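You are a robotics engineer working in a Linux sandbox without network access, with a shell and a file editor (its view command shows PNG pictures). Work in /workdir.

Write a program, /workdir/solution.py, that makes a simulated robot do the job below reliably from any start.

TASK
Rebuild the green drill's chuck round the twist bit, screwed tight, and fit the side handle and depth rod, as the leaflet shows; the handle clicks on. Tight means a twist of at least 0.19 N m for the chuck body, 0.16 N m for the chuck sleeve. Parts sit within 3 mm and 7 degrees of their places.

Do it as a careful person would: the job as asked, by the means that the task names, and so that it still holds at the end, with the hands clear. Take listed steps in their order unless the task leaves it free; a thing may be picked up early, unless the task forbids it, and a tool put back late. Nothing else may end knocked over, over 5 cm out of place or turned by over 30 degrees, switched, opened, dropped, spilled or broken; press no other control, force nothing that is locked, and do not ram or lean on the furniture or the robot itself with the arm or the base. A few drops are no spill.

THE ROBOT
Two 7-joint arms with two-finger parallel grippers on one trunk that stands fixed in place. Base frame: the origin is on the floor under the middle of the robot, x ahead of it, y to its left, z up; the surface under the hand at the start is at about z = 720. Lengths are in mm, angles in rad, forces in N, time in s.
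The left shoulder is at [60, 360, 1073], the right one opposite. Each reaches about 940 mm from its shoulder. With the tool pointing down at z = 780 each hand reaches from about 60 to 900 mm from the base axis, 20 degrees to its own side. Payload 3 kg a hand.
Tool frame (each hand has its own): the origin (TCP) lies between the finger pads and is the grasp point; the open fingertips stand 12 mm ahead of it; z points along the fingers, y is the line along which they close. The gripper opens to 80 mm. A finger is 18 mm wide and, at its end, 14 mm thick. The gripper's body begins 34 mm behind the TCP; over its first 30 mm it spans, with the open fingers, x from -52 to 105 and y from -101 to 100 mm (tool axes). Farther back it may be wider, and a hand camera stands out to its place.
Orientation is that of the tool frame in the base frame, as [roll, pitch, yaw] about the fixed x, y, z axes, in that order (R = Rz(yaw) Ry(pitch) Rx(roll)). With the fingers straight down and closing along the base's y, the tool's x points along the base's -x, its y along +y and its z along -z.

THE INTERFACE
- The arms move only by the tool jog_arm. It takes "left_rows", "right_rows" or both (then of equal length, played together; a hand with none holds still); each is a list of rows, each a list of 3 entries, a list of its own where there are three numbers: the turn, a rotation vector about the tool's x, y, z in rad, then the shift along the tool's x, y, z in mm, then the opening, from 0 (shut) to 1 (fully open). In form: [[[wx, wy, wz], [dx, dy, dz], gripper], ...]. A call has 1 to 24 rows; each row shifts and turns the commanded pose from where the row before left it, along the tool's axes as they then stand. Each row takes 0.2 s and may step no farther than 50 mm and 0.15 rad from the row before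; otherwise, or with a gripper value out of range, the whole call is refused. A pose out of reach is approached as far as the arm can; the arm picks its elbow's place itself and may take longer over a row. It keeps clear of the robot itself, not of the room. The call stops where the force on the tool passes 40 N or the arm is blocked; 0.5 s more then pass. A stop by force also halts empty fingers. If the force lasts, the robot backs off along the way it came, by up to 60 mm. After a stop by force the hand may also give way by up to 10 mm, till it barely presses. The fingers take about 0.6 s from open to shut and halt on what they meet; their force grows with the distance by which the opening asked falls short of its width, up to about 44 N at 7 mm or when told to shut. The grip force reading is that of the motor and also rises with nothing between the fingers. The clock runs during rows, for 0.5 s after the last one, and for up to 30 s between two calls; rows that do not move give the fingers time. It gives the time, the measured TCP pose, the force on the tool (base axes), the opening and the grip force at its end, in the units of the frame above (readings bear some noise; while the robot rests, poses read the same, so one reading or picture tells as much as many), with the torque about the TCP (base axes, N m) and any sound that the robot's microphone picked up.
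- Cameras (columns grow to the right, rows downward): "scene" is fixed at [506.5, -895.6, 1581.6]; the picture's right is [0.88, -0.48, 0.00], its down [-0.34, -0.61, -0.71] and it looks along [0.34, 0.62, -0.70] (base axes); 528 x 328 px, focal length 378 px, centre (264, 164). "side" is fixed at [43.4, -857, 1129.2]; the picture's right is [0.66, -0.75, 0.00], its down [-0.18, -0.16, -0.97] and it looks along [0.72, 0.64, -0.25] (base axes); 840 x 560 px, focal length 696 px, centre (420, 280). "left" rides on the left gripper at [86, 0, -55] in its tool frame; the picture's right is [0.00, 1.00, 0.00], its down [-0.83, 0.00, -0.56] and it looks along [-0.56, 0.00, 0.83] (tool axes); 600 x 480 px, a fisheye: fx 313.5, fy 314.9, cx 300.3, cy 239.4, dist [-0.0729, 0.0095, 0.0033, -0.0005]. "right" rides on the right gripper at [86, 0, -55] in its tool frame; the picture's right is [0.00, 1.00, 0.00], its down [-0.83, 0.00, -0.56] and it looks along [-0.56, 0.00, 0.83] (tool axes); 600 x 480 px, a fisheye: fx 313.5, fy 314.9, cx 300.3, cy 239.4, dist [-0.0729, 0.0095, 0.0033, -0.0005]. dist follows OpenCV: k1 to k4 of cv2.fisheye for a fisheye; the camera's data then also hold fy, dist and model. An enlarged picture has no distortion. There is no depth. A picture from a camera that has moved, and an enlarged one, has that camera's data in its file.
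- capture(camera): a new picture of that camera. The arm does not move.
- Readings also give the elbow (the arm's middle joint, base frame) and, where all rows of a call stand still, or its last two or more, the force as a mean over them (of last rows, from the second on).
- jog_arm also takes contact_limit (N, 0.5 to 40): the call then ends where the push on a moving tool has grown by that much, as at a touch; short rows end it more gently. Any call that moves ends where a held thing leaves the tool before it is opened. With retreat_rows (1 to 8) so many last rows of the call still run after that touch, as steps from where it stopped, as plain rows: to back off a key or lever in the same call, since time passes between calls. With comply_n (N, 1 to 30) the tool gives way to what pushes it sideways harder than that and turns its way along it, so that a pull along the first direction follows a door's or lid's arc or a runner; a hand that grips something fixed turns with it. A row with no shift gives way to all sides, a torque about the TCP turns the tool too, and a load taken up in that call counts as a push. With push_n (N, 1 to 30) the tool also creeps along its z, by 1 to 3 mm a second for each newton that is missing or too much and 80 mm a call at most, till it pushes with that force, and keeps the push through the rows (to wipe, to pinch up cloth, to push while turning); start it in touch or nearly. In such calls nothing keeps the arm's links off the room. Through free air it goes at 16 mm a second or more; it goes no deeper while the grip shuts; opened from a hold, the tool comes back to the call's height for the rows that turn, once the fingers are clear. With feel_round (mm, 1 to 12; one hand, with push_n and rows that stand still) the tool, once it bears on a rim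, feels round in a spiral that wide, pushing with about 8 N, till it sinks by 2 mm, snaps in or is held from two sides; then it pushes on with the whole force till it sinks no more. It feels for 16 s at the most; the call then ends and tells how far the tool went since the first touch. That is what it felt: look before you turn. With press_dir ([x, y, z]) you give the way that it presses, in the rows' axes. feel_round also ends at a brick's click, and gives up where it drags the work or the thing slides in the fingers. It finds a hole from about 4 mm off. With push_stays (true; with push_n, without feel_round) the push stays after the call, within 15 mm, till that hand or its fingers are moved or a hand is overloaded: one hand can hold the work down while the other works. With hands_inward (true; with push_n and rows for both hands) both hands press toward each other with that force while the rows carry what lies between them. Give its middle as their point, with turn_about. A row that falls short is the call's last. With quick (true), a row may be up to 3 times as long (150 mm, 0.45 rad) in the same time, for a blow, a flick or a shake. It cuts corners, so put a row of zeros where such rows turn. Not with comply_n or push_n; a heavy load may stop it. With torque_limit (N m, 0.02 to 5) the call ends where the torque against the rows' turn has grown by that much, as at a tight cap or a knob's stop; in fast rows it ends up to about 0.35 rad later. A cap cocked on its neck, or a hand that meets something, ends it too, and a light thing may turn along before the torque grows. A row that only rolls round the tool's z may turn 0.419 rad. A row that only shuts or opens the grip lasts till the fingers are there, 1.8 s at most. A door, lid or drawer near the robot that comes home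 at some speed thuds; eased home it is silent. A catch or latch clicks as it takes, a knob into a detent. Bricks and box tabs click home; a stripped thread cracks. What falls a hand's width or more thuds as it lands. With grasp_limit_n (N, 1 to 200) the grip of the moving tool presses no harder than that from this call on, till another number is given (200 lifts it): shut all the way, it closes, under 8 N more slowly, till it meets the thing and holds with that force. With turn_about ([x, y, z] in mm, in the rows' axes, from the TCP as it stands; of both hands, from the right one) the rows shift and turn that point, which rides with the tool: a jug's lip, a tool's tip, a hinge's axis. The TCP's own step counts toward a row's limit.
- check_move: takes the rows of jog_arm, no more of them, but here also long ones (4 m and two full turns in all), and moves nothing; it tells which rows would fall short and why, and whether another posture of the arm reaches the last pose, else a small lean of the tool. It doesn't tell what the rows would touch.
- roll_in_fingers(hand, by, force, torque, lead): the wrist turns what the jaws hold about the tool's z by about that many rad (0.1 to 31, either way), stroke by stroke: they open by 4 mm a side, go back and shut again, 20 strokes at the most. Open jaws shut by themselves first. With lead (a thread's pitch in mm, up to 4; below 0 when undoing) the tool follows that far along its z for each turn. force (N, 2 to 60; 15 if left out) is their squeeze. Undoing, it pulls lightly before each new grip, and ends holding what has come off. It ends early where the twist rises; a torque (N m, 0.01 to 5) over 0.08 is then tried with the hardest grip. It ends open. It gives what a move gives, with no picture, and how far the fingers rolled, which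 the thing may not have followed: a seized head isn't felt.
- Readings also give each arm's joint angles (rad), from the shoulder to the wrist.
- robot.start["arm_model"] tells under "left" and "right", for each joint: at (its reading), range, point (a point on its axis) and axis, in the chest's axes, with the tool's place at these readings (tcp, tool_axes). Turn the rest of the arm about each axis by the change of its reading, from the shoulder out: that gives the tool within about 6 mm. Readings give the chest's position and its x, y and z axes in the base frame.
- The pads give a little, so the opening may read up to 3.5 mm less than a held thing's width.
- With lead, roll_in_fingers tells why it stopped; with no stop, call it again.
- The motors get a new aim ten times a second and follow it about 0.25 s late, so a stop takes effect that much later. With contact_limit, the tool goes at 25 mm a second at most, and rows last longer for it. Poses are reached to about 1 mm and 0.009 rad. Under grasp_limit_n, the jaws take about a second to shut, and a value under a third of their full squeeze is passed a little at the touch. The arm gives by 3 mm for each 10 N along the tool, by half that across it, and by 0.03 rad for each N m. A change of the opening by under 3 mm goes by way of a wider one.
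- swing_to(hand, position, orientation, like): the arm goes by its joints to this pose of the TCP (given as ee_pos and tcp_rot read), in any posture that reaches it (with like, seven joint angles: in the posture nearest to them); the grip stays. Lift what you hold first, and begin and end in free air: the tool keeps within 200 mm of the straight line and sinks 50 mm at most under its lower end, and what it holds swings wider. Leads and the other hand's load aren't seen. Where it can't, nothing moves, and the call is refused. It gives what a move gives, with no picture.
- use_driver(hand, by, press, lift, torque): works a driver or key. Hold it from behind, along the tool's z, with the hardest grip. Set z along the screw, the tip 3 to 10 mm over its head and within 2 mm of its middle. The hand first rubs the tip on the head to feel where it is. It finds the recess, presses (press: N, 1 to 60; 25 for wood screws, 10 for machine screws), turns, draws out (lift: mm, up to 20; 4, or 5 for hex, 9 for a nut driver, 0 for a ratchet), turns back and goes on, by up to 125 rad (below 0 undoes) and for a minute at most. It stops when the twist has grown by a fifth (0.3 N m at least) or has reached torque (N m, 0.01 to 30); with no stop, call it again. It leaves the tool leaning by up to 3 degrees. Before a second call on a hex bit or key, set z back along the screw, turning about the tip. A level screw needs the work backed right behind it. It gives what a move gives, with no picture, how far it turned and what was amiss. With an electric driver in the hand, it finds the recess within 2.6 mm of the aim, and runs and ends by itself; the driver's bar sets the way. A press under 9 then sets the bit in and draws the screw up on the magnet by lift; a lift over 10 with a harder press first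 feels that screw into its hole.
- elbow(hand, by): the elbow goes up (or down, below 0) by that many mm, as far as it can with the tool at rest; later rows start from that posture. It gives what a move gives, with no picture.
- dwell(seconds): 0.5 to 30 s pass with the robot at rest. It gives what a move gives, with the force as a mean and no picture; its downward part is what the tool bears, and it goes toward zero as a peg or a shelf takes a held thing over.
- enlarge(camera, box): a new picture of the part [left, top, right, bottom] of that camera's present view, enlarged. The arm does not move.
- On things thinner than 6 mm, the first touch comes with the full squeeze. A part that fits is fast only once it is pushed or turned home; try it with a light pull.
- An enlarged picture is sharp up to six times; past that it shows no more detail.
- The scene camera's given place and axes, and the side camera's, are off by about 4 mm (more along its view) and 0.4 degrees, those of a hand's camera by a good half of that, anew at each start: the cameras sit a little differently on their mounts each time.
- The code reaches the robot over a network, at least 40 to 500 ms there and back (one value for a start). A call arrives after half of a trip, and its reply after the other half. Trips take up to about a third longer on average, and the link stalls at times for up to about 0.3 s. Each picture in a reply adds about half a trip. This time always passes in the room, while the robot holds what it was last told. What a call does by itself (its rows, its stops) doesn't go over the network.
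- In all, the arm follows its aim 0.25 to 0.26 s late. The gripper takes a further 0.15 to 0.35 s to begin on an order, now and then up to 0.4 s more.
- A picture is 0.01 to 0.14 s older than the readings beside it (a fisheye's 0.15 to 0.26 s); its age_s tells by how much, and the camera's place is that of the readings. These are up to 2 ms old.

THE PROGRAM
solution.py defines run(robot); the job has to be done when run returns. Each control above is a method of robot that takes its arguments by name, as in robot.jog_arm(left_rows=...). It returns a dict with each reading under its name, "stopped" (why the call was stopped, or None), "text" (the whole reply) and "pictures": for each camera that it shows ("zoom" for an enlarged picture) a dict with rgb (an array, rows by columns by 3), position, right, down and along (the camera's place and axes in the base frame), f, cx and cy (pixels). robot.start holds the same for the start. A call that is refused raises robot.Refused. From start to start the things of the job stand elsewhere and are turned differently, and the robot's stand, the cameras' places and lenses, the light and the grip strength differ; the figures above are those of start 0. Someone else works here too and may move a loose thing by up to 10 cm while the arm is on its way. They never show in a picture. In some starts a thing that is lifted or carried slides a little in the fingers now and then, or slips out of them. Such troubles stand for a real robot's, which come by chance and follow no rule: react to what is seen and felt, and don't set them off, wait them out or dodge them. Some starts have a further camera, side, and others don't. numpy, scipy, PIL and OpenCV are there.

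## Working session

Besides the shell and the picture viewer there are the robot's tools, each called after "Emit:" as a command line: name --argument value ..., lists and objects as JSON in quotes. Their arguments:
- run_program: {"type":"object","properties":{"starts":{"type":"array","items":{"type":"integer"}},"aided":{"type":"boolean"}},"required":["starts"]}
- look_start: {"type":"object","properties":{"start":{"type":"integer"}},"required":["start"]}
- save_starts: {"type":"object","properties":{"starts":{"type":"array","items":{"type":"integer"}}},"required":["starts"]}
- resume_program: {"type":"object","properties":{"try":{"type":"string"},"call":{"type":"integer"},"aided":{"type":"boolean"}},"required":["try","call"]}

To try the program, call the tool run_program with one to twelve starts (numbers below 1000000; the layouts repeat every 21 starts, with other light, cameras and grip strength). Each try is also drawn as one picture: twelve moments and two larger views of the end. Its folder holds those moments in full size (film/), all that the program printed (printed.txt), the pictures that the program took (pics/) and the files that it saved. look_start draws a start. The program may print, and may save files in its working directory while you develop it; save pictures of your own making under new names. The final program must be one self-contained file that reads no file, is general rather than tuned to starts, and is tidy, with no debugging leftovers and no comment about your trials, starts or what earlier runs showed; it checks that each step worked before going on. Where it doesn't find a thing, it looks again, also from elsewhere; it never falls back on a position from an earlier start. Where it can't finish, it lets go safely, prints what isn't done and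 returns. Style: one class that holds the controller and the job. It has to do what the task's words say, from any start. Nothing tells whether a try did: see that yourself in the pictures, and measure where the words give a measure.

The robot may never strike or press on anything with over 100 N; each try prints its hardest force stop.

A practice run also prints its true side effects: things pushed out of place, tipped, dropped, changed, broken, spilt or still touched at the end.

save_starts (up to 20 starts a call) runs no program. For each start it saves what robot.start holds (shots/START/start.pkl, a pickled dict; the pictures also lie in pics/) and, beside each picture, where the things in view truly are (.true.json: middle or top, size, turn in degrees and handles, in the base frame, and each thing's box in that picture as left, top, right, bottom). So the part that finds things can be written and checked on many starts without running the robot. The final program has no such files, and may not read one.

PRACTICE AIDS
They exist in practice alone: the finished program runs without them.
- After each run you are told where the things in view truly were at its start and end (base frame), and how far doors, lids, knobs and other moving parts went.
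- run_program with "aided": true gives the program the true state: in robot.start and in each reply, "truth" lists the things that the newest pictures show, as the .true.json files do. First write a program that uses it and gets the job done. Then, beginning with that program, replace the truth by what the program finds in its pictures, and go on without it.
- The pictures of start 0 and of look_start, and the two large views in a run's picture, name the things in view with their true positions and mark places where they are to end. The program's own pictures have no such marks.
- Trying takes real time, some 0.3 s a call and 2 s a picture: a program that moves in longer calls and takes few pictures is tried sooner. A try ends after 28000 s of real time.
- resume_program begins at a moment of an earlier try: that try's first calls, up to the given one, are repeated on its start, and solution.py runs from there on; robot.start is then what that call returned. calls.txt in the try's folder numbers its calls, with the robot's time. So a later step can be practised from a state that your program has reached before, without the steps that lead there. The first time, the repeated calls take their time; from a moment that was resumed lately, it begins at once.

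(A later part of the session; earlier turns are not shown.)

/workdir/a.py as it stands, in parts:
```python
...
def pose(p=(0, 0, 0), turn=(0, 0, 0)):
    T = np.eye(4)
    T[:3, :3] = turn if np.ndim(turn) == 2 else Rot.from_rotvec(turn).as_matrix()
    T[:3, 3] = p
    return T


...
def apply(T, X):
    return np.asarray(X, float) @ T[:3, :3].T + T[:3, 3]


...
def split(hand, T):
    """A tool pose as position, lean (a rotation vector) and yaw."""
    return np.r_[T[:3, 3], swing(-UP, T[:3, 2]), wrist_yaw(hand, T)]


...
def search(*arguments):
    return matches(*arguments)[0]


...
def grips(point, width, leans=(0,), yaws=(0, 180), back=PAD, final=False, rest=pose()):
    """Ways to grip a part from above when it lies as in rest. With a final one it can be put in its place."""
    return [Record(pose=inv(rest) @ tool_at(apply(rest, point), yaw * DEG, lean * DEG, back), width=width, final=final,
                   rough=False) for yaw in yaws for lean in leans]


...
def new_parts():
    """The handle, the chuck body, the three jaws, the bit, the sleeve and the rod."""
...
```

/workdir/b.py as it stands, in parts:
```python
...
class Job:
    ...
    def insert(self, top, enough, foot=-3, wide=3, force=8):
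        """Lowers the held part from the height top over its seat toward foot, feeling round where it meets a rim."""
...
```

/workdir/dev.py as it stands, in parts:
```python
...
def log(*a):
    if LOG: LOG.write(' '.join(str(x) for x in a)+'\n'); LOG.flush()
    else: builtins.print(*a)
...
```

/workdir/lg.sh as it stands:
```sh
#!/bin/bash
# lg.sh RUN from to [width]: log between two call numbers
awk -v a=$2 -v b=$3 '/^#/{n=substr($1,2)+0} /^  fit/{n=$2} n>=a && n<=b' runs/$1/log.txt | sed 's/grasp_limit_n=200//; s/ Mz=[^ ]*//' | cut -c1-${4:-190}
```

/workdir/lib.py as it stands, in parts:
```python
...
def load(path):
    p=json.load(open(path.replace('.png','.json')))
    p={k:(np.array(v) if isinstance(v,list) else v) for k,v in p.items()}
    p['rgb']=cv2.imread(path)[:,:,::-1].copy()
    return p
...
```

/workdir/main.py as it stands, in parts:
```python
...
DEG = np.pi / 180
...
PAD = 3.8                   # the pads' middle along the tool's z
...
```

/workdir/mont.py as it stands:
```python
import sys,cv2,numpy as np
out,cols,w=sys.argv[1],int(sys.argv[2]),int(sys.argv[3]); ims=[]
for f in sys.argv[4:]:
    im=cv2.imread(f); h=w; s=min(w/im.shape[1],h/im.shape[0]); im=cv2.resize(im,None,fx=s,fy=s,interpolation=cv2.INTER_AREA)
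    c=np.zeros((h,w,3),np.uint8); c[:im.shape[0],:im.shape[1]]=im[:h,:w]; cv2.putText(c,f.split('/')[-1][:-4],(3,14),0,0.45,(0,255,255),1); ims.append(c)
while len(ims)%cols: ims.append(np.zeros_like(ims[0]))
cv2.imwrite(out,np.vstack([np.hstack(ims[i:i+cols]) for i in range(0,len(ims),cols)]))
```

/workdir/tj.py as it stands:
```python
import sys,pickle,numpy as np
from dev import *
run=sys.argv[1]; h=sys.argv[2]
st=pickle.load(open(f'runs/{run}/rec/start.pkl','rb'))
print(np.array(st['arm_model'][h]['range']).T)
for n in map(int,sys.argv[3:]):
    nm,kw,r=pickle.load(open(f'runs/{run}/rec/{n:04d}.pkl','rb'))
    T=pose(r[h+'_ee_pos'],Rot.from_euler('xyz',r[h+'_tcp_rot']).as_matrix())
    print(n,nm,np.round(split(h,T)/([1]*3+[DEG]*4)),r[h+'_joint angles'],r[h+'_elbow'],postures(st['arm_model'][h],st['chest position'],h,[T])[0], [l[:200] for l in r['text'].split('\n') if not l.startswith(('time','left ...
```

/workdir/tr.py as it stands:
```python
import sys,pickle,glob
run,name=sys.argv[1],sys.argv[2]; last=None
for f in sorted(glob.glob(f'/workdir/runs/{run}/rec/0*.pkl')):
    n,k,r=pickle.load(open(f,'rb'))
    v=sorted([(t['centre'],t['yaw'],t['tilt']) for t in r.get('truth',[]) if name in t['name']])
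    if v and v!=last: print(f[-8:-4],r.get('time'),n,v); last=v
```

```bash
cd /workdir; python tj.py 036_start92 left 217 223 227 230 233 236 237 238 240 255 | cut -c1-620; ./lg.sh 036_start92 218 222; python - <<'EOF'
import pickle
n,k,r=pickle.load(open('/workdir/runs/036_start92/rec/0238.pkl','rb')); print(k['left_rows'][:4]); print(r['text'][-900:])
EOF
python tr.py 036_start92 jaw | awk '$1>=168 && $1<=230' | cut -c1-170
```

```text
[[-2.86 -1.73 -2.86  0.1  -2.86 -0.58 -3.65]
 [ 2.86  1.73  2.86  3.04  2.86  3.12  2.08]]
217 jog_arm [ 772.  -19. 1029.   -3.   -5.    0.  -58.] [0.442, 0.965, 0.105, 0.719, -0.077, 1.353, -0.508] [332.4, 222.0, 1187.8] [0.27] ["left joints allow a turn about the tool's z of: [3.142, -2.618]"]
223 jog_arm [ 766.  -14. 1003.   -1.   -1.    0.  -59.] [0.476, 1.141, 0.033, 0.44, -0.021, 1.538, -0.536] [347.3, 212.5, 1129.9] [0.1] ["left joints allow a turn about the tool's z of: [3.142, -2.618]", "stopped in row 8 (left hand): the force on the tool changed by as much as was asked; the commanded pose now lies on the row's line, as far along as the tool got"]
227 jog_arm [ 764.  -11. 1015.   -2.   -2.    0.  -59.] [0.476, 1.241, 0.033, 0.229, -0.023, 1.632, -0.541] [347.0, 210.6, 1097.5] [0.24] ["left joints allow a turn about the tool's z of: [3.142, -2.618]"]
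230 jog_arm [ 763.  -12. 1029.   -2.   -2.    0.  -59.] [0.476, 1.18, 0.035, 0.304, -0.023, 1.618, -0.538] [346.7, 208.3, 1117.9] [0.17] ["left joints allow a turn about the tool's z of: [3.142, -2.618]"]
233 jog_arm [ 764.  -11. 1043.   -3.   -4.    0.  -59.] [0.48, 1.257, 0.033, 0.134, -0.023, 1.658, -0.541] [346.8, 204.8, 1091.4] [0.34] ["left joints allow a turn about the tool's z of: [2.967, -2.618]"]
236 jog_arm [ 764.  -10. 1058.   -3.   -4.    0.  -59.] [0.478, 1.199, 0.033, 0.204, -0.023, 1.648, -0.541] [345.7, 207.7, 1109.6] [0.27] ["left joints allow a turn about the tool's z of: [2.967, -2.618]"]
237 jog_arm [ 764.  -10. 1059.   -3.   -4.    0.  -59.] [0.478, 1.201, 0.033, 0.201, -0.023, 1.649, -0.541] [345.7, 207.7, 1109.6] [0.3] ["left joints allow a turn about the tool's z of: [2.967, -2.618]"]
238 jog_arm [ 760.   -5. 1058.   -3.   -4.    0.  -58.] [0.476, 1.244, 0.031, 0.117, -0.024, 1.695, -0.531] [346.6, 206.7, 1098.1] [0.36] ['left hand out of reach, approached as far as the arm can: row 2 (row 2: joint 4 at its end (1 is at the shoulder); short by 10.0 mm and 0.017 rad)', "left joints allow a turn about the tool's z of: [2.967, -2.618]"]
240 jog_arm [ 760.   -3. 1058.   -2.   -4.    0.  -58.] [0.475, 1.248, 0.031, 0.106, -0.024, 1.7, -0.524] [348.4, 209.0, 1096.2] [0.37] ['left hand out of reach, approached as far as the arm can: row 1 (row 1: joint 4 at its end (1 is at the shoulder); short by 4.0 mm and 0.0 rad)', "left joints allow a turn about the tool's z of: [2.967, -2.443]"]
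255 jog_arm [ 757.   10. 1061.   -2.   -3.    0.  -55.] [0.456, 1.244, 0.099, 0.099, -0.089, 1.745, -0.485] [349.3, 210.6, 1097.9] [0.38] ['left hand out of reach, approached as far as the arm can: row 1 (row 1: joint 4 at its end (1 is at the shoulder); short by 4.0 mm and 0.0 rad)', "left joints allow a turn about the tool's z of: [3.142, -2.443]"]
#218 t=414.3 settle<insert  left=5 cl=8 p=[771.0 -16.8 1021.4] F=[0.3 0.6 -0.1] w=5.4  
#219 t=415.4 settle<insert  left=3 cl=8 p=[770.1 -16.4 1018.8] F=[0.4 -1.3 0.3] w=5.4  
#220 t=416.7 settle<insert  left=3 cl=8 p=[767.5 -14.7 1015.0] F=[0.2 -0.2 0.2] w=5.4  
#221 t=417.6 settle<insert  left=2 cl=8 p=[767.8 -14.6 1013.9] F=[0.2 0.1 -0.4] w=5.4  
#222 t=418.5 settle<insert  left=2 cl=8 p=[767.9 -14.4 1013.4] F=[-0.3 0.5 0.1] w=5.4  
[[[0.00039960473151663754, 0.0008400679953347496, -0.010241692672622999], [4.801025201571406, -0.4089588957988326, -0.17275682690694794], 0.31875], [[0.0010865697299672762, 0.0024049344048748746, -0.029052950163122215], [13.630809427990641, -1.0207568294350722, -0.47818349285057593], 0.31875], [[0.0015555534025457108, 0.0038151561081961093, -0.045356006667116824], [21.318806804101996, -0.9754874298221239, -0.6938938507705643], 0.31875], [[0.001766137628169013, 0.005074996907120104, -0.0591508624970774], [27.835233392925602, -0.011524850664045516, -0.7977889293671296], 0.31875]]
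time: 439.1
left_ee_pos: [760.4, -4.9, 1057.8]
left_tcp_rot: [3.103, 0.077, 2.128]
left_ft_force: [0.0, 0.3, -0.5]
left_moment: [0.03, 0.01, -0.01]
left_width: 25.5
left_finger_force: 0.2
left_joint angles: [0.476, 1.244, 0.031, 0.117, -0.024, 1.695, -0.531]
left_elbow: [346.6, 206.7, 1098.1]
left hand out of reach, approached as far as the arm can: row 2 (row 2: joint 4 at its end (1 is at the shoulder); short by 10.0 mm and 0.017 rad)
right_ee_pos: [480.6, -378.8, 1035.7]
right_tcp_rot: [3.141, 0.0, 3.138]
right_ft_force: [-0.2, 0.1, -0.6]
right_moment: [0.03, 0.03, -0.02]
right_width: 28.1
right_finger_force: 0.0
right_joint angles: [0.216, -0.351, -0.255, 2.529, -0.106, 0.955, 0.044]
right_elbow: [33.7, -386.8, 1396.8]
left joints allow a turn about the tool's z of: [2.967, -2.618]
chest position: [-0.1, -0.1, 1073.1]
chest axes: [[1.0, 0.0, 0.0], [0.0, 1.0, 0.0], [0.0, 0.0, 1.0]]
0169 304.2 jog_arm [([775.0, 181.0, 761.0], -90.0, 0), ([775.0, 230.0, 761.0], -90.0, 5), ([788.0, -30.0, 978.0], 1.0, 0)]
0170 306.1 jog_arm [([775.0, 181.0, 761.0], -90.0, 0), ([776.0, 229.0, 784.0], -90.0, 5), ([788.0, -30.0, 978.0], 1.0, 0)]
0171 311.9 jog_arm [([625.0, 72.0, 784.0], 11.0, 5), ([775.0, 181.0, 761.0], -90.0, 0), ([788.0, -30.0, 978.0], 1.0, 0)]
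0172 315.8 jog_arm [([600.0, -50.0, 785.0], 89.0, 5), ([775.0, 181.0, 761.0], -90.0, 0), ([788.0, -30.0, 978.0], 1.0, 0)]
0173 318.3 jog_arm [([601.0, -53.0, 741.0], 90.0, 5), ([775.0, 181.0, 761.0], -90.0, 0), ([788.0, -30.0, 978.0], 1.0, 0)]
0174 320.9 jog_arm [([600.0, -52.0, 736.0], 90.0, 5), ([775.0, 181.0, 761.0], -90.0, 0), ([788.0, -30.0, 978.0], 1.0, 0)]
0175 322.2 jog_arm [([600.0, -59.0, 736.0], 90.0, 19), ([775.0, 181.0, 761.0], -90.0, 0), ([788.0, -30.0, 978.0], 1.0, 0)]
0176 323.7 jog_arm [([600.0, -73.0, 725.0], 90.0, 83), ([775.0, 181.0, 761.0], -90.0, 0), ([788.0, -30.0, 978.0], 1.0, 0)]
0197 365.9 jog_arm [([601.0, -73.0, 725.0], 89.0, 83), ([775.0, 181.0, 761.0], -90.0, 0), ([788.0, -30.0, 978.0], 1.0, 0)]
0198 367.7 jog_arm [([599.0, -73.0, 769.0], 89.0, 83), ([775.0, 181.0, 761.0], -90.0, 0), ([788.0, -30.0, 978.0], 1.0, 0)]
0199 373.4 jog_arm [([654.0, -78.0, 829.0], 150.0, 2), ([775.0, 181.0, 761.0], -90.0, 0), ([788.0, -30.0, 978.0], 1.0, 0)]
0200 375.2 jog_arm [([601.0, -78.0, 784.0], 150.0, 1), ([775.0, 181.0, 761.0], -90.0, 0), ([788.0, -30.0, 978.0], 1.0, 0)]
0201 377.7 jog_arm [([599.0, -76.0, 745.0], 150.0, 1), ([775.0, 181.0, 761.0], -90.0, 0), ([788.0, -30.0, 978.0], 1.0, 0)]
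0202 380.6 jog_arm [([599.0, -78.0, 736.0], 150.0, 1), ([775.0, 181.0, 761.0], -90.0, 0), ([788.0, -30.0, 978.0], 1.0, 0)]
0203 381.9 jog_arm [([599.0, -78.0, 736.0], 150.0, 0), ([775.0, 181.0, 761.0], -90.0, 0), ([788.0, -30.0, 978.0], 1.0, 0)]
0212 403.9 jog_arm [([599.0, -78.0, 736.0], 151.0, 0), ([775.0, 181.0, 761.0], -90.0, 0), ([788.0, -30.0, 978.0], 1.0, 0)]
0213 405.6 jog_arm [([598.0, -78.0, 782.0], 151.0, 0), ([775.0, 181.0, 761.0], -90.0, 0), ([788.0, -30.0, 978.0], 1.0, 0)]
0214 407.0 jog_arm [([655.0, -78.0, 782.0], 151.0, 0), ([775.0, 181.0, 761.0], -90.0, 0), ([788.0, -30.0, 978.0], 1.0, 0)]
0215 408.2 dwell [([655.0, -79.0, 782.0], 151.0, 0), ([775.0, 181.0, 761.0], -90.0, 0), ([788.0, -30.0, 978.0], 1.0, 0)]
0217 412.9 jog_arm [([775.0, 181.0, 761.0], -90.0, 0), ([776.0, -24.0, 1019.0], 122.0, 4), ([788.0, -30.0, 978.0], 1.0, 0)]
0218 414.3 jog_arm [([774.0, -21.0, 1011.0], 122.0, 5), ([775.0, 181.0, 761.0], -90.0, 0), ([788.0, -30.0, 978.0], 1.0, 0)]
0219 415.4 jog_arm [([773.0, -21.0, 1009.0], 122.0, 5), ([775.0, 181.0, 761.0], -90.0, 0), ([788.0, -30.0, 978.0], 1.0, 0)]
0220 416.7 jog_arm [([771.0, -19.0, 1005.0], 121.0, 6), ([775.0, 181.0, 761.0], -90.0, 0), ([788.0, -30.0, 978.0], 1.0, 0)]
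0221 417.6 jog_arm [([771.0, -19.0, 1004.0], 121.0, 6), ([775.0, 181.0, 761.0], -90.0, 0), ([788.0, -30.0, 978.0], 1.0, 0)]
0222 418.5 jog_arm [([771.0, -19.0, 1003.0], 122.0, 6), ([775.0, 181.0, 761.0], -90.0, 0), ([788.0, -30.0, 978.0], 1.0, 0)]
0223 420.7 jog_arm [([769.0, -19.0, 993.0], 121.0, 7), ([775.0, 181.0, 761.0], -90.0, 0), ([788.0, -30.0, 978.0], 1.0, 0)]
0224 422.2 jog_arm [([769.0, -18.0, 991.0], 121.0, 7), ([775.0, 181.0, 761.0], -90.0, 0), ([788.0, -30.0, 978.0], 1.0, 0)]
0225 425.5 jog_arm [([767.0, -16.0, 979.0], 121.0, 6), ([775.0, 181.0, 761.0], -90.0, 0), ([788.0, -30.0, 978.0], 1.0, 0)]
0226 427.1 jog_arm [([595.0, 282.0, 723.0], 31.0, 90), ([775.0, 181.0, 761.0], -90.0, 0), ([788.0, -30.0, 978.0], 1.0, 0)]
```

```bash
cd /workdir; ./lg.sh 036_start91 150 176 170 | awk '!/refit/ || /share=0.[6-9]/'; echo; ./lg.sh 036_start89 255 268 170; echo; ./lg.sh 036_start94 183 194 170; python tr.py 036_start94 jaw | awk '$1>=183 && $1<=197' | cut -c1-170;python tr.py 036_start89 jaw | awk '$1>=255 && $1<=270' | cut -c1-170
```

```text
  fit 151 refit_hold JAW [654.41 278.51 766.81] yaw-90.1 tilt2.1 share=0.89 err[ 0.3 -0.9 -1.2] true yaw-90.0 tilt0 z[768.0, 800.0]
  fit 151 refit_hold JAW [654.41 277.96 766.56] yaw-90.1 tilt3.3 share=0.93 err[ 0.3 -1.1 -1.5] true yaw-90.0 tilt0 z[768.0, 800.0]
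  fit 151 refit_hold JAW [654.49 275.58 765.41] yaw-90.0 tilt9.1 share=0.93 err[ 0.3 -1.9 -3. ] true yaw-90.0 tilt0 z[768.0, 800.0]
#152 t=282.0 travel<carry  left=24 p=[658.8 -21.1 1026.3] F=[0.3 -0.1 0.1] w=5.8  
#153 t=284.4 travel<carry  left=8 p=[791.2 -26.1 1030.9] F=[-0.3 -0.1 0.8] w=5.8  
#154 t=286.6 settle<insert  left=5 cl=8 p=[789.4 -25.6 1005.6] F=[-0.3 0.9 -0.4] w=5.8  
#155 t=287.5 settle<insert  left=1 cl=8 p=[789.3 -25.5 1005.6] F=[-0.4 -1.4 0.4] w=5.8  
#156 t=288.7 settle<insert  left=1 cl=8 p=[788.7 -24.9 1006.1] F=[0.2 0.3 0.0] w=5.8  
#157 t=289.7 settle<insert  left=1 cl=8 p=[788.7 -25.1 1006.4] F=[-0.2 0.4 -0.9] w=5.8  
#158 t=290.8 settle<insert  left=1 cl=8 p=[788.9 -25.0 1006.4] F=[0.0 0.1 0.6] w=5.8  
#159 t=292.6 insert<fit_jaw  left=10 cl=3 p=[789.4 -26.4 1002.2] F=[-0.1 -1.0 -0.2] w=5.8  stopped in row 5: CONTACT
#160 t=294.1 press<insert  left=4 push_n=8 p=[789.1 -26.0 1002.0] F=[0.9 -0.3 6.9] w=5.8  
#161 t=311.0 press<insert  left=4 push_n=8 feel_round=2 p=[788.7 -26.6 1002.2] F=[1.3 1.6 8.7] w=5.8  the left tool went since the first touch: [-0.8 -0.3 -0.1]
>>> 163 Trouble: the chuck jaw does not go in.
#164 t=314.2 back_off  left=3 cl=15 p=[787.7 -25.6 1011.4] F=[-0.5 -0.1 0.0] w=5.8  
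#165 t=316.4 travel<carry  left=6 p=[660.7 -26.4 1011.2] F=[0.6 -0.6 0.0] w=5.8  
  fit 167 refit_hold JAW [656.57 -28.04 985.76] yaw20.6 tilt1.3 share=0.96 err[-0.  -0.2 -0.2] true yaw20.0 tilt3 z[986.0, 1019.0]
#168 t=320.1 travel<carry  left=6 p=[791.9 -26.7 1029.8] F=[-0.2 0.0 -0.4] w=5.8  
#169 t=321.9 settle<insert  left=5 cl=8 p=[792.3 -25.8 1005.6] F=[0.7 0.5 -0.1] w=5.8  
#170 t=322.8 settle<insert  left=1 cl=8 p=[792.1 -25.8 1006.0] F=[0.3 -0.4 -1.5] w=5.8  
#171 t=324.6 insert<fit_jaw  left=10 cl=3 p=[792.5 -25.4 1000.9] F=[0.4 -1.1 0.3] w=5.8  stopped in row 5: CONTACT
#172 t=326.2 press<insert  left=4 push_n=8 p=[792.5 -25.5 996.4] F=[2.9 0.1 1.0] w=5.8  
#173 t=344.2 press<insert  left=4 push_n=8 feel_round=2 p=[793.4 -25.4 991.2] F=[-1.2 -0.3 3.7] w=5.8  the left tool went since the first touch: [0.8 0.0 -0.1]
#174 t=345.9 grip<let_go  left=1  p=[793.4 -25.4 991.3] F=[0.1 -0.4 -0.1] w=14.9  
#175 t=347.5 lift<let_go  left=4 p=[795.5 -25.3 1013.0] F=[-0.3 -0.2 0.0] w=14.9  

#255 t=583.6 travel<carry  left=24 p=[654.2 25.4 791.1] F=[0.2 0.7 0.3] w=8.8  
#256 t=585.0 travel<carry  left=2 p=[654.9 23.3 790.6] F=[0.3 0.4 0.1] w=8.8  
#257 t=587.6 set_down<fetch  left=8 cl=4 p=[652.3 23.7 752.5] F=[0.4 -0.6 0.3] w=8.8  
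#258 t=590.6 set_down<fetch  left=16 cl=2 p=[651.9 25.1 745.7] F=[0.3 0.0 0.0] w=8.8  stopped in row 10: CONTACT
#259 t=592.1 grip<let_go  left=1  p=[651.9 25.1 745.7] F=[-0.2 -0.4 -0.7] w=31.9  
#260 t=593.9 lift<let_go  left=4 p=[651.8 24.8 779.0] F=[0.8 0.2 0.8] w=31.9  
  plan chuck jaw right grip 8 at [646.  24. 746.  -0.  -8.   0.  -0.] to [ 781. -144.  988.    8.    0.   -0.   93.] True 0.43 0.79 cpu0.6
#261 t=599.8 travel<park  left=21 p=[481.0 379.6 1033.3] F=[-0.1 -0.7 -0.6] w=31.9  
#262 t=602.0 unwind<park swing_to hand=left p=[480.1 379.6 1034.2] F=[-0.4 -0.1 0.4] w=31.9  
#263 t=606.7 travel<take  right=18 p=[645.0 24.4 777.3] F=[-0.3 -0.2 0.6] w=27.7  
  fit 265 take JAW [658.63  25.52 719.99] yaw179.6 tilt0.0 share=0.47 err[-12.4   0.5  11. ] true yaw180.0 tilt83 z[718.0, 732.0]
#266 t=610.1 settle<take  right=2 cl=8 p=[653.1 25.3 778.7] F=[0.6 -0.8 0.8] w=27.7  
#267 t=612.5 take<fetch  right=7 cl=5 p=[653.8 25.1 746.6] F=[-0.4 -0.4 0.4] w=27.7  
#268 t=614.0 grip<take  right=1  p=[653.6 25.0 746.1] F=[-0.5 -0.2 -0.1] w=0.0  
>>> 268 Trouble: the chuck jaw does not come between the fingers.

#183 t=348.2 travel<carry  left=3 p=[649.1 18.6 789.0] F=[-0.1 -0.6 0.1] w=8.9  
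#184 t=350.5 set_down<fetch  left=8 cl=4 p=[647.8 18.1 751.4] F=[-0.5 0.0 -0.9] w=8.9  
#185 t=353.2 set_down<fetch  left=16 cl=2 p=[647.2 18.9 744.4] F=[0.0 0.0 0.7] w=8.9  stopped in row 10: CONTACT
#186 t=354.5 grip<let_go  left=1  p=[647.2 18.9 744.4] F=[0.0 -0.5 -1.0] w=31.8  
#187 t=356.0 lift<let_go  left=4 p=[647.2 19.7 776.0] F=[-0.7 0.8 0.3] w=31.8  
  plan chuck jaw right grip 8 at [641.  18. 746.  -0.  -8.   0.  -0.] to [ 769. -139.  988.    5.   -6.    0.   42.] True 0.43 0.75 cpu0.6
#188 t=361.6 travel<park  left=21 p=[479.7 380.2 1033.5] F=[1.1 0.4 -0.7] w=31.8  
#189 t=365.9 travel<take  right=17 p=[641.9 17.5 778.3] F=[0.8 -1.6 0.0] w=27.8  
  fit 191 take JAW [645.12  17.63 720.02] yaw-178.1 tilt0.0 share=0.49 err[-22.9  -0.3  11. ] true yaw180.0 tilt83 z[718.0, 732.0]
#192 t=368.4 settle<take  right=1 cl=8 p=[639.8 17.9 777.9] F=[-0.7 -0.5 -0.1] w=27.8  
#193 t=370.5 take<fetch  right=7 cl=5 p=[639.5 17.2 746.2] F=[-0.6 -0.1 0.2] w=27.8  
#194 t=371.8 grip<take  right=1  p=[639.5 17.0 746.2] F=[0.6 0.4 -0.2] w=0.0  
>>> 194 Trouble: the chuck jaw does not come between the fingers.
0183 348.2 jog_arm [([649.0, 18.0, 781.0], -180.0, 7), ([775.0, 81.0, 761.0], -90.0, 0), ([778.0, -122.0, 978.0], 102.0, 0)]
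0184 350.5 jog_arm [([648.0, 18.0, 743.0], -180.0, 7), ([775.0, 81.0, 761.0], -90.0, 0), ([778.0, -122.0, 978.0], 102.0, 0)]
0185 353.2 jog_arm [([647.0, 18.0, 736.0], 180.0, 7), ([775.0, 81.0, 761.0], -90.0, 0), ([778.0, -122.0, 978.0], 102.0, 0)]
0186 354.5 jog_arm [([654.0, 18.0, 736.0], 180.0, 17), ([775.0, 81.0, 761.0], -90.0, 0), ([778.0, -122.0, 978.0], 102.0, 0)]
0187 356.0 jog_arm [([669.0, 18.0, 725.0], 180.0, 83), ([775.0, 81.0, 761.0], -90.0, 0), ([778.0, -122.0, 978.0], 102.0, 0)]
0255 583.6 jog_arm [([654.0, 26.0, 782.0], -177.0, 4), ([772.0, -126.0, 978.0], 153.0, 0), ([787.0, -125.0, 978.0], 33.0, 0)]
0256 585.0 jog_arm [([655.0, 24.0, 781.0], -180.0, 4), ([772.0, -126.0, 978.0], 153.0, 0), ([787.0, -125.0, 978.0], 33.0, 0)]
0257 587.6 jog_arm [([652.0, 24.0, 743.0], -180.0, 4), ([772.0, -126.0, 978.0], 153.0, 0), ([787.0, -125.0, 978.0], 33.0, 0)]
0258 590.6 jog_arm [([652.0, 25.0, 736.0], -180.0, 4), ([772.0, -126.0, 978.0], 153.0, 0), ([787.0, -125.0, 978.0], 33.0, 0)]
0259 592.1 jog_arm [([658.0, 25.0, 736.0], -180.0, 19), ([772.0, -126.0, 978.0], 153.0, 0), ([787.0, -125.0, 978.0], 33.0, 0)]
0260 593.9 jog_arm [([672.0, 25.0, 725.0], 180.0, 83), ([772.0, -126.0, 978.0], 153.0, 0), ([787.0, -125.0, 978.0], 33.0, 0)]
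```

```bash
cd /workdir; cat > j1.py <<'EOF'
# jaw set-downs: grip, tilt in hand, outcome
from dev import *
import re
for r in sorted(glob.glob('runs/02[2-9]*')+glob.glob('runs/0[3-9]*')):
    try: L=open(r+'/log.txt').read().split('\n')
    except Exception: continue
    plan=None; out=[]
    for i,l in enumerate(L):
        if l.startswith('  plan'): plan=l.split()
        if 'grip<take' in l: gz=re.search(r'p=\[\S+ \S+ (\S+)\]',l)[1]; w=re.search(r' w=(\S+)',l)[1]
        if 'grip<let_go' in l and 'set_down' in L[i-1] and plan and plan[2]=='jaw':
            n=int(l.split()[0][1:]); h=plan[3]; t=[]
            try:
              for k in (n-1,n+1):
                d=pickle.load(open(f'{r}/rec/{k:04d}.pkl','rb'))[2]
                c=[x for x in d['truth'] if 'jaw' in x['name']]; x=min(c,key=lambda x:np.linalg.norm(np.subtract(x['centre'],d[h+'_ee_pos'])))
                t.append(x['tilt'] if np.linalg.norm(np.subtract(x['centre'],d[h+'_ee_pos']))<80 else None)
            except Exception: continue
            out.append(f"g{plan[5]} z{gz} w{w} {t[0]}>{t[1]}")
    if out: print(r[5:],' | '.join(out))
EOF
python j1.py; python - <<'EOF'
import sys; sys.path.insert(0,'/workdir')
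from dev import *
j=new_parts()[2]
for i,g in enumerate(j.grips[:17]): print(i,g.width,np.round(split('right',g.pose)/([1]*3+[DEG]*4),1))
EOF
```

```text
023_start1 g0 z770.2 w5.5 1>0 | g14 z770.1 w9.1 2>0 | g12 z769.5 w8.9 1>0
023_start10 g3 z770.4 w5.6 0>0 | g14 z768.3 w8.8 1>0 | g12 z768.9 w9.0 1>0
023_start13 g0 z770.1 w5.3 0>0 | g14 z769.8 w8.8 2>0 | g12 z769.4 w8.8 1>0
023_start16 g3 z771.1 w5.3 1>0 | g12 z769.0 w8.9 1>0 | g12 z768.9 w9.0 1>0
023_start20 g0 z770.5 w5.4 1>0 | g40 z734.5 w5.3 1>0 | g12 z769.2 w9.3 0>0
023_start4 g3 z771.3 w5.8 0>0 | g12 z769.5 w9.0 0>0 | g12 z769.5 w9.2 1>0
025_start49 g14 z769.8 w9.0 1>0 | g12 z769.8 w8.8 0>0
025_start50 g14 z769.3 w8.9 2>0 | g12 z769.1 w8.9 2>0
025_start51 g47 z735.0 w5.3 1>0 | g21 z735.3 w8.7 90>90 | g16 z734.8 w9.1 1>0 | g14 z769.6 w8.9 0>0
026_start45 g3 z771.2 w5.4 0>0 | g16 z740.4 w9.0 1>0 | g12 z769.6 w9.1 2>0 | g16 z734.7 w9.1 1>0 | g12 z768.9 w9.3 2>0 | g26 z732.3 w8.9 90>90 | g24 z734.6 w9.0 2>0
026_start47 g0 z769.2 w5.7 0>0 | g12 z768.8 w9.0 2>0 | g24 z740.5 w8.5 0>0
026_start48 g3 z770.4 w5.4 0>0
026_start54 g0 z770.9 w5.5 0>0 | g14 z746.0 w8.9 3>0 | g14 z768.8 w8.9 2>0 | g12 z768.8 w9.0 2>0
028_start60 g3 z771.1 w5.2 0>0 | g12 z769.5 w8.9 4>83 | g42 z732.5 w5.4 83>83 | g40 z734.8 w5.2 1>0 | g48 z732.4 w31.0 82>83 | g40 z734.5 w5.3 1>0 | g42 z732.2 w5.3 83>83 | g40 z735.1 w5.3 1>0
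028_start63 g0 z770.7 w5.6 0>0 | g12 z770.6 w8.7 8>83 | g46 z732.5 w5.6 83>83 | g40 z734.5 w5.5 2>0 | g12 z770.1 w8.8 5>83 | g42 z732.5 w5.2 83>83 | g40 z734.7 w5.4 1>0
028_start64 g0 z769.3 w5.5 0>0 | g14 z768.6 w9.0 2>0 | g12 z769.5 w9.1 2>0
028_start68 g3 z770.0 w5.5 0>0 | g14 z768.9 w9.0 2>0 | g12 z769.1 w9.1 2>0
028_start69 g3 z770.2 w5.2 0>0 | g14 z769.6 w8.9 4>0 | g12 z769.4 w8.9 2>0
028_start71 g48 z735.8 w6.9 90>90 | g31 z735.1 w8.9 90>90 | g24 z734.7 w8.8 2>0 | g12 z768.9 w9.2 2>0 | g16 z734.6 w8.8 1>0
028_start74 g34 z732.5 w5.3 90>90 | g32 z734.6 w4.9 0>0 | g12 z768.9 w8.6 2>0 | g12 z770.5 w8.5 3>0
028_start77 g3 z771.0 w5.4 1>0 | g12 z769.1 w9.1 3>0 | g12 z769.5 w8.8 2>0
033_start69 g0 z770.5 w5.5 0>0
034_start64 g0 z769.5 w5.7 1>0 | g14 z745.4 w8.8 2>0 | g14 z770.0 w8.8 3>0 | g8 z746.0 w5.4 4>0 | g12 z769.4 w9.0 8>83 | g46 z732.3 w5.5 83>83 | g40 z734.4 w5.6 1>0
034_start68 g0 z768.9 w5.4 0>0 | g12 z769.0 w8.9 2>0 | g8 z745.3 w5.3 2>0 | g12 z769.1 w9.2 5>83 | g42 z732.4 w5.5 83>83 | g30 z732.5 w8.7 89>90 | g24 z734.6 w8.6 4>0
034_start69 g11 z768.6 w8.9 2>0 | g8 z745.1 w5.4 1>0 | g12 z769.1 w8.8 2>0 | g48 z735.1 w5.5 95>90 | g38 z732.6 w5.5 90>90 | g32 z734.7 w5.2 0>0 | g12 z770.0 w9.2 2>0
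034_start77 g3 z771.0 w5.7 0>0 | g12 z769.1 w8.8 6>83 | g42 z732.4 w5.7 83>83 | g40 z734.8 w5.5 0>0 | g12 z769.6 w8.9 5>83 | g40 z734.6 w5.5 2>0
035_start65 g11 z770.7 w8.8 3>0 | g12 z771.1 w9.0 3>0 | g12 z770.0 w8.9 2>0
035_start67 g3 z771.4 w5.5 0>0 | g12 z770.0 w9.2 2>0 | g12 z770.5 w8.9 2>0
035_start70 g14 z769.3 w9.0 2>0 | g12 z770.6 w9.1 2>0
035_start72 g14 z769.9 w8.9 2>0 | g12 z771.1 w8.7 3>0
035_start75 g11 z770.6 w8.7 3>0 | g12 z769.5 w8.7 2>0 | g12 z770.9 w8.6 3>0
035_start76 g11 z769.9 w8.9 2>0 | g12 z769.2 w9.2 2>0 | g12 z770.8 w8.6 3>0
035_start78 g12 z769.4 w9.0 3>0 | g12 z769.6 w9.4 1>0
035_start80 g14 z770.4 w8.9 2>0 | g12 z771.4 w8.9 5>83 | g46 z732.3 w5.5 84>83 | g40 z734.5 w5.5 1>0
035_start82 g3 z746.2 w5.2 0>0 | g12 z770.5 w9.0 3>0 | g12 z770.1 w8.8 2>0
036_start83 g3 z770.6 w5.6 0>0 | g12 z769.4 w9.0 2>0 | g12 z770.6 w9.1 2>0
036_start84 g3 z770.0 w5.6 0>0 | g12 z771.2 w8.9 3>0 | g12 z771.3 w9.1 3>0
036_start85 g0 z769.1 w5.5 0>0 | g12 z769.6 w9.1 2>0 | g12 z770.1 w9.1 2>0
036_start86 g0 z769.4 w5.5 1>0 | g12 z770.1 w9.0 2>0 | g12 z770.6 w9.0 3>0
036_start87 g11 z771.3 w8.9 3>0 | g12 z770.3 w9.0 5>83 | g42 z732.5 w5.6 83>83 | g40 z734.6 w5.2 1>0 | g12 z770.0 w8.7 3>0
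036_start88 g48 z732.3 w8.4 91>90 | g12 z770.1 w9.3 2>0 | g0 z770.0 w5.6 0>0
036_start89 g0 z770.2 w5.5 0>0 | g12 z770.2 w8.9 5>90 | g18 z732.5 w8.8 90>90 | g16 z734.8 w9.0 1>0 | g12 z770.6 w8.8 4>83 | g42 z732.5 w5.9 83>83 | g40 z734.6 w5.6 1>0
036_start90 g0 z769.8 w5.5 0>0 | g12 z769.9 w8.9 2>0 | g12 z769.5 w9.1 2>0
036_start91 g12 z770.2 w9.0 5>0 | g12 z770.1 w9.0 2>0
036_start92 g14 z769.9 w8.8 5>83 | g47 z735.1 w5.3 1>0
036_start93 g14 z769.2 w8.7 3>0 | g12 z771.1 w8.9 3>0
036_start94 g0 z768.3 w5.8 0>0 | g12 z769.3 w8.9 7>83 | g42 z732.3 w5.6 83>83 | g40 z734.5 w5.7 1>0 | g12 z769.3 w9.4 2>0
0 6 [ 3.   0.  25.3  0.   0.   0.  -0. ]
1 6 [  3.    0.   25.3   0.    0.    0.  180. ]
2 6 [ 5.5  0.  26.2  0.  15.  -0.  -0. ]
3 6 [ 5.   0.  26.3  0.   8.  -0.  -0. ]
4 6 [ 4.   0.  26.3  0.  -8.   0.  -0. ]
5 6 [  3.5   0.   26.2   0.  -15.    0.   -0. ]
6 6 [  3.5   0.   26.2  -0.  -15.    0.  180. ]
7 6 [  4.    0.   26.3  -0.   -8.    0.  180. ]
8 6 [  5.   -0.   26.3   0.    8.   -0.  180. ]
9 6 [  5.5  -0.   26.2   0.   15.   -0.  180. ]
10 9.8 [ -0.9   0.8  25.7 -12.    0.    0.   90. ]
11 9.8 [-0.9  0.  25.8  0.   0.   0.  90. ]
12 9.8 [-0.9 -0.8 25.7 12.  -0.   0.  90. ]
13 9.8 [ -0.9  -0.8  25.7  12.   -0.    0.  -90. ]
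14 9.8 [ -0.9   0.   25.8   0.    0.    0.  -90. ]
15 9.8 [ -0.9   0.8  25.7 -12.    0.    0.  -90. ]
16 9.8 [ -0.9  11.6  21.  -38.    0.    0.  -90. ]
```

```bash
cd /workdir; cat > j2.py <<'EOF'
from dev import *
import re
rows=[]
for r in sorted(glob.glob('runs/02[2-9]*')+glob.glob('runs/0[3-9]*')):
    try: L=open(r+'/log.txt').read().split('\n')
    except Exception: continue
    plan=None
    for i,l in enumerate(L):
        if l.startswith('  plan'): plan=l.split()
        if 'grip<take' in l and plan[2]=='jaw' and 10<=int(plan[5])<=15:
            n=int(l.split()[0][1:]); h=plan[3]; t=[]
            try:
              for k in (n-1,n,n+1,n+3):
                d=pickle.load(open(f'{r}/rec/{k:04d}.pkl','rb'))[2]
                c=[x for x in d['truth'] if 'jaw' in x['name']]; x=min(c,key=lambda x:np.linalg.norm(np.subtract(x['centre'],d[h+'_ee_pos'])))
                t.append(x['tilt'])
                if k==n: T=pose(d[h+'_ee_pos'],Rot.from_euler('xyz',d[h+'_tcp_rot']).as_matrix()); F=d[h+'_ft_force']
            except Exception: continue
            p=apply(T,(0,0,PAD))
            if p[2]>760: rows.append((round((p[1]-80+25)%50-25,1),round(p[0]-775,1),round(p[2]-745,1),plan[5],t[1:],F[1],r[5:]))
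for x in sorted(rows): print(*x)
EOF
python j2.py | awk 'NR<=26 || NR%3==0 || /, [4-9]/'
```

```text
Traceback (most recent call last):
  File "/workdir/j2.py", line 10, in <module>
    if 'grip<take' in l and plan[2]=='jaw' and 10<=int(plan[5])<=15:
                            ~~~~^^^
TypeError: 'NoneType' object is not subscriptable
```

```bash
cd /workdir; sed -i "s/in l and plan\[2\]/in l and plan and plan[2]/" j2.py; python j2.py | awk 'NR<=22 || NR%4==0 || /, [4-9]/'
```

```text
-0.6 0.3 20.6 12 [8, 7, 7] -0.6 036_start94
-0.4 -0.2 21.9 12 [8, 8, 9] 1.3 028_start63
-0.4 0.6 20.4 12 [6, 6, 6] -0.7 034_start77
-0.4 1.7 20.7 12 [8, 8, 8] -0.6 034_start64
-0.3 -0.2 20.4 12 [3, 3, 3] 0.8 028_start77
-0.3 2.3 20.4 12 [5, 5, 5] 0.8 034_start68
-0.2 1.0 20.9 12 [4, 4, 4] -0.1 034_start77
-0.1 0.8 20.8 12 [4, 4, 4] 0.3 028_start60
-0.1 1.1 21.9 12 [4, 4, 4] 0.3 036_start89
-0.1 1.7 21.9 12 [3, 3, 3] 0.4 036_start86
0.0 0.2 21.1 14 [5, 5, 5] 1.6 036_start92
0.0 0.4 22.4 12 [3, 3, 3] -0.1 036_start93
-0.0 0.9 20.4 12 [2, 2, 2] 0.2 028_start68
-0.0 1.0 22.7 12 [5, 5, 5] -0.6 035_start80
0.0 1.3 20.3 12 [5, 5, 4] 0.7 023_start16
0.2 -0.1 20.6 12 [2, 2, 2] -0.1 036_start94
0.3 -0.1 21.2 12 [2, 2, 2] 0.4 036_start90
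0.3 0.2 21.4 12 [5, 5, 5] -0.1 028_start63
0.3 0.7 21.1 14 [2, 2, 2] -0.2 035_start72
0.3 0.7 21.6 14 [2, 2, 3] -0.4 035_start80
0.3 1.4 21.8 12 [2, 2, 3] 0.2 028_start74
0.3 1.5 21.2 14 [2, 2, 2] 0.4 034_start64
0.4 0.1 20.8 14 [4, 4, 4] 0.0 028_start69
0.4 1.3 20.8 12 [2, 2, 2] 0.7 036_start90
0.4 1.7 21.5 12 [5, 5, 5] 0.0 036_start89
0.5 0.6 21.4 12 [2, 2, 3] -1.0 036_start85
0.5 1.4 20.2 12 [2, 2, 2] -0.7 028_start71
0.5 1.6 21.6 12 [5, 5, 5] -0.7 036_start87
0.6 1.0 21.5 12 [2, 2, 5] -0.1 036_start91
0.6 1.8 21.0 12 [1, 2, 83] -0.3 028_start60
0.7 0.1 20.2 12 [1, 1, 1] 0.8 026_start45
0.7 1.4 20.2 12 [2, 2, 2] -0.8 028_start74
0.8 0.4 22.4 12 [2, 3, 3] 0.3 035_start65
0.8 2.2 20.9 12 [1, 1, 2] -0.5 035_start78
0.9 1.6 21.3 12 [2, 2, 2] -1.8 035_start65
1.0 0.5 21.3 12 [2, 2, 3] -0.9 036_start87
1.0 1.3 20.1 12 [1, 1, 2] -1.1 026_start47
1.1 0.6 20.5 12 [1, 2, 2] -0.3 035_start76
1.2 -0.2 21.1 12 [2, 2, 2] -0.8 025_start49
1.2 0.5 21.8 11 [2, 2, 3] -0.7 035_start75
1.3 0.2 20.2 12 [2, 2, 2] 0.4 023_start10
1.3 1.2 21.3 12 [2, 2, 2] -0.8 034_start69
1.4 1.1 20.2 12 [1, 2, 90] -1.8 028_start71
1.5 0.8 21.9 12 [2, 2, 2] -0.2 035_start70
```

```bash
cd /workdir; cat h1.py; cat hs.py; ls runs/036_start92/ov | grep -E "^021[0-9]"; ls runs/036_start91/ov | grep -E "^01[456][0-9]"
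```

```text
# offline hold test
from dev import *
import main,glob,sys
parts={p.name:p for p in new_parts()}
def cases(run,names):
    V=views(run); ns=[n for n in sorted(V) if 'check_hold' in V[n]['stack'] and V[n]['part'] in names]; G=[]
    for n in ns:
        if G and n-G[-1][-1]<=2: G[-1].append(n)
        else: G.append([n])
    return V,G
if __name__=='__main__':
  fit0=main.fit; sh=[]
  def fit1(*a,**k):
      r=fit0(*a,**k); sh.append(round(r[1],2)); return r
  main.fit=fit1
  for run in sys.argv[2:]:
    run=run.split('/')[-1]; V,G=cases(run,[n for n in parts if any(k in n for k in sys.argv[1].split(','))])
    for g in G:
        d=V[g[-1]]; part=parts[d['part']]; side=[n for n in g if 'side_views' in V[n]['stack']][1:]; own=[n for n in g if 'side_views' not in V[n]['stack']]
        vs=[view(run,n,V)[0] for n in side+own]; T=d['T']
        for v in vs[:len(side)]: v.hiders=v.hiders+[apply(T,s) for s in finger_solids(d['width'])]
        c0=apply(T@d['hold'],part.form.middle); t=min([t for t in d['truth'] if part.name.split()[1] in t['name']],key=lambda t:np.linalg.norm(c0-t['centre']))
        sh.clear(); t0=time.process_time(); H=refit_hold(vs,part,T,d['hold']); P=T@H; c=apply(P,part.form.middle)
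        print(run[2:],g[-1],part.name[6:],'lean%.0f'%np.degrees(np.arccos(-T[2,2])),'prior',(c0-t['centre']).round(1),'new',(c-t['centre']).round(1),'tilt%.1f'%np.degrees(np.arccos(min(1,P[2,2]))),'true',t['tilt'],max(sh),'%.1fs'%(time.process_time()-t0))
        for i,v in enumerate(vs): cv2.imwrite(f'tmp/h_{run}_{g[-1]}_{i}.jpg',overlay(v,part.form,P))
import sys,re,numpy as np
A=[];B=[];S=[]
for l in sys.stdin:
    m=re.findall(r'\[([^]]*)\]',l)
    if len(m)<2: print(l); continue
    a=np.array(m[0].split(),float); b=np.array(m[1].split(),float); A.append(a);B.append(b); S.append(float(l.split()[-2]))
    if abs(a).max()>2.5 or abs(b).max()>2: print(l[:140].strip())
print(len(B),'median abs prior',np.median(np.abs(A),0),'new',np.median(np.abs(B),0),'p90',np.percentile(np.abs(B),90,axis=0),'share',np.percentile(S,[0,10,50]))
0216_refit_hold_JAW0.jpg
0142_screw_body_FACE0.jpg
0151_refit_hold_JAW0.jpg
0163_refit_hold_JAW0.jpg
0167_refit_hold_JAW0.jpg
```

```bash
cd /workdir; sed -i "s/'true',t\['tilt'\],max(sh)/'true',t['tilt'],'flip%d'%(d['hold'][0,0]>0),sh[0],max(sh)/" h1.py; time python h1.py jaw runs/035* runs/036* > tmp/hj.txt; python hs.py < tmp/hj.txt; sed 's/  */ /g' tmp/hj.txt | awk '{n=NF; print $(n-6),$(n-4),$(n-3),$(n-2),$(n-1)}' | sort -k1.5 -n -r | head -24 | paste - - - ; python mont.py tmp/m.png 3 420 tmp/h_036_start92_216_0.jpg tmp/h_036_start91_151_0.jpg tmp/h_036_start91_167_0.jpg
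```

```text
65 median abs prior [0.2 0.2 0.5] new [0.4 0.3 0.8] p90 [0.86 1.1  1.26] share [0.75 0.93 1.  ]
tilt6.6 0 flip1 0.6 0.75	tilt3.9 0 flip0 0.94 0.94	tilt3.7 1 flip1 0.91 0.91
tilt3.5 0 flip1 0.8 0.93	tilt3.1 0 flip1 0.9 0.9	tilt3.1 0 flip0 0.95 0.95
tilt2.8 1 flip1 0.92 0.92	tilt2.6 0 flip0 0.93 0.93	tilt2.5 0 flip1 0.97 0.97
tilt2.5 0 flip1 0.93 0.93	tilt2.5 0 flip1 0.89 0.98	tilt2.4 0 flip1 0.97 0.97
tilt2.3 1 flip1 0.94 0.94	tilt2.3 0 flip1 0.82 0.93	tilt2.2 1 flip1 0.89 0.95
tilt2.2 0 flip1 1.0 1.0	tilt2.2 0 flip1 0.95 0.95	tilt2.2 0 flip1 0.88 1.0
tilt2.1 0 flip1 1.0 1.0	tilt2.1 0 flip1 0.94 0.94	tilt1.9 0 flip1 0.98 0.98
tilt1.9 0 flip1 0.94 0.94	tilt1.7 0 flip1 1.0 1.0	tilt1.7 0 flip0 0.98 0.98
real	0m4.119s
user	0m7.325s
sys	0m0.188s
```

View /workdir/tmp/m.png

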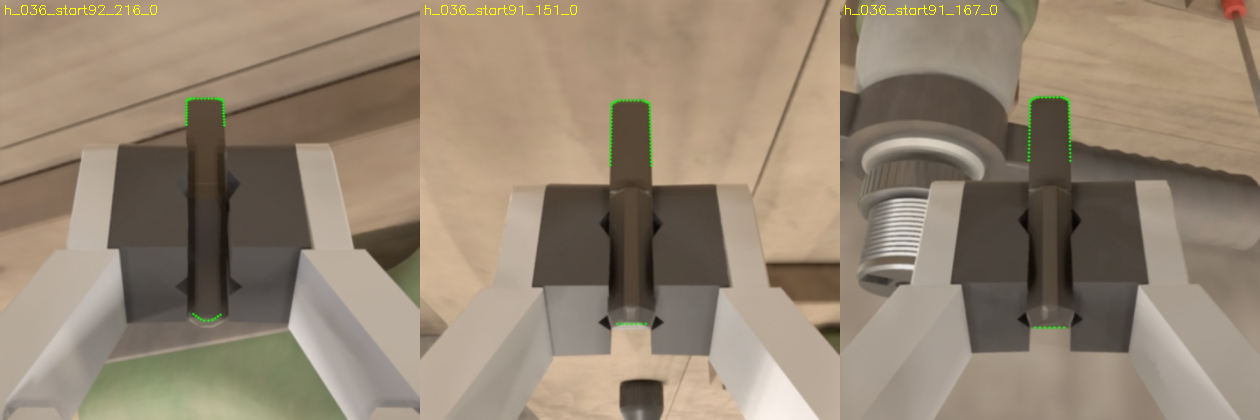

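```bash
cd /workdir; for p in body sleeve handle; do echo $p; python h1.py $p runs/028* runs/035* runs/036* > tmp/h$p.txt; python hs.py < tmp/h$p.txt;  sed 's/  */ /g' tmp/h$p.txt | awk '{n=NF; print $(n-6),$(n-4),$(n-2),$(n-1)}' | sort -k1.5 -n -r | head -12 | paste - - - -; done
```

```text
body
5_start78 117 body lean1 prior [0.4 0.4 5.1] new [ 0.5 -0.4 -1.2] tilt0.3 true 0 flip0 0.38 0.93 0.3s
35 median abs prior [0.3 0.2 0.2] new [0.6 0.3 0.9] p90 [1.1  0.56 1.3 ] share [0.82  0.874 0.94 ]
tilt99.7 101 0.65 0.82	tilt0.7 0 0.94 0.94	tilt0.7 0 0.92 0.92	tilt0.6 0 0.98 0.98
tilt0.5 0 0.99 0.99	tilt0.5 0 0.99 0.99	tilt0.5 0 0.97 0.97	tilt0.5 0 0.96 0.96
tilt0.5 0 0.95 0.95	tilt0.5 0 0.93 0.93	tilt0.4 0 0.95 0.95	tilt0.4 0 0.95 0.95
sleeve
8_start71 420 sleeve lean52 prior [ 3.3 -3.1 -0.4] new [ 1.7 -1.8 -0.2] tilt5.7 true 0 flip0 0.21 0.69 0.5s
29 median abs prior [0.2 0.3 0.4] new [0.2 0.4 0.3] p90 [0.8 0.8 0.7] share [0.69 0.86 0.97]
tilt90.0 90 0.94 0.94	tilt5.7 0 0.21 0.69	tilt0.7 0 0.94 0.94	tilt0.5 0 0.95 0.95
tilt0.5 0 0.94 0.94	tilt0.5 0 0.88 0.88	tilt0.5 0 0.85 0.86	tilt0.4 0 0.98 0.98
tilt0.4 0 0.97 0.97	tilt0.4 0 0.94 0.94	tilt0.4 0 0.91 0.91	tilt0.4 0 0.83 0.86
handle
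6_start88 121 andle lean0 prior [0.6 0.1 5.1] new [ 0.  -0.3 -0.7] tilt4.4 true 5 flip0 0.52 0.86 0.4s
42 median abs prior [0.4  0.4  0.65] new [0.3 0.4 0.8] p90 [0.8  0.7  1.39] share [0.78  0.831 0.87 ]
tilt4.4 5 0.52 0.86	tilt0.8 0 0.92 0.92	tilt0.7 0 0.9 0.9	tilt0.7 0 0.86 0.86
tilt0.7 0 0.77 0.87	tilt0.6 1 0.92 0.92	tilt0.5 0 0.83 0.87	tilt0.4 0 0.92 0.92
tilt0.4 0 0.9 0.9	tilt0.4 0 0.88 0.88	tilt0.4 0 0.85 0.88	tilt0.4 0 0.84 0.88
```

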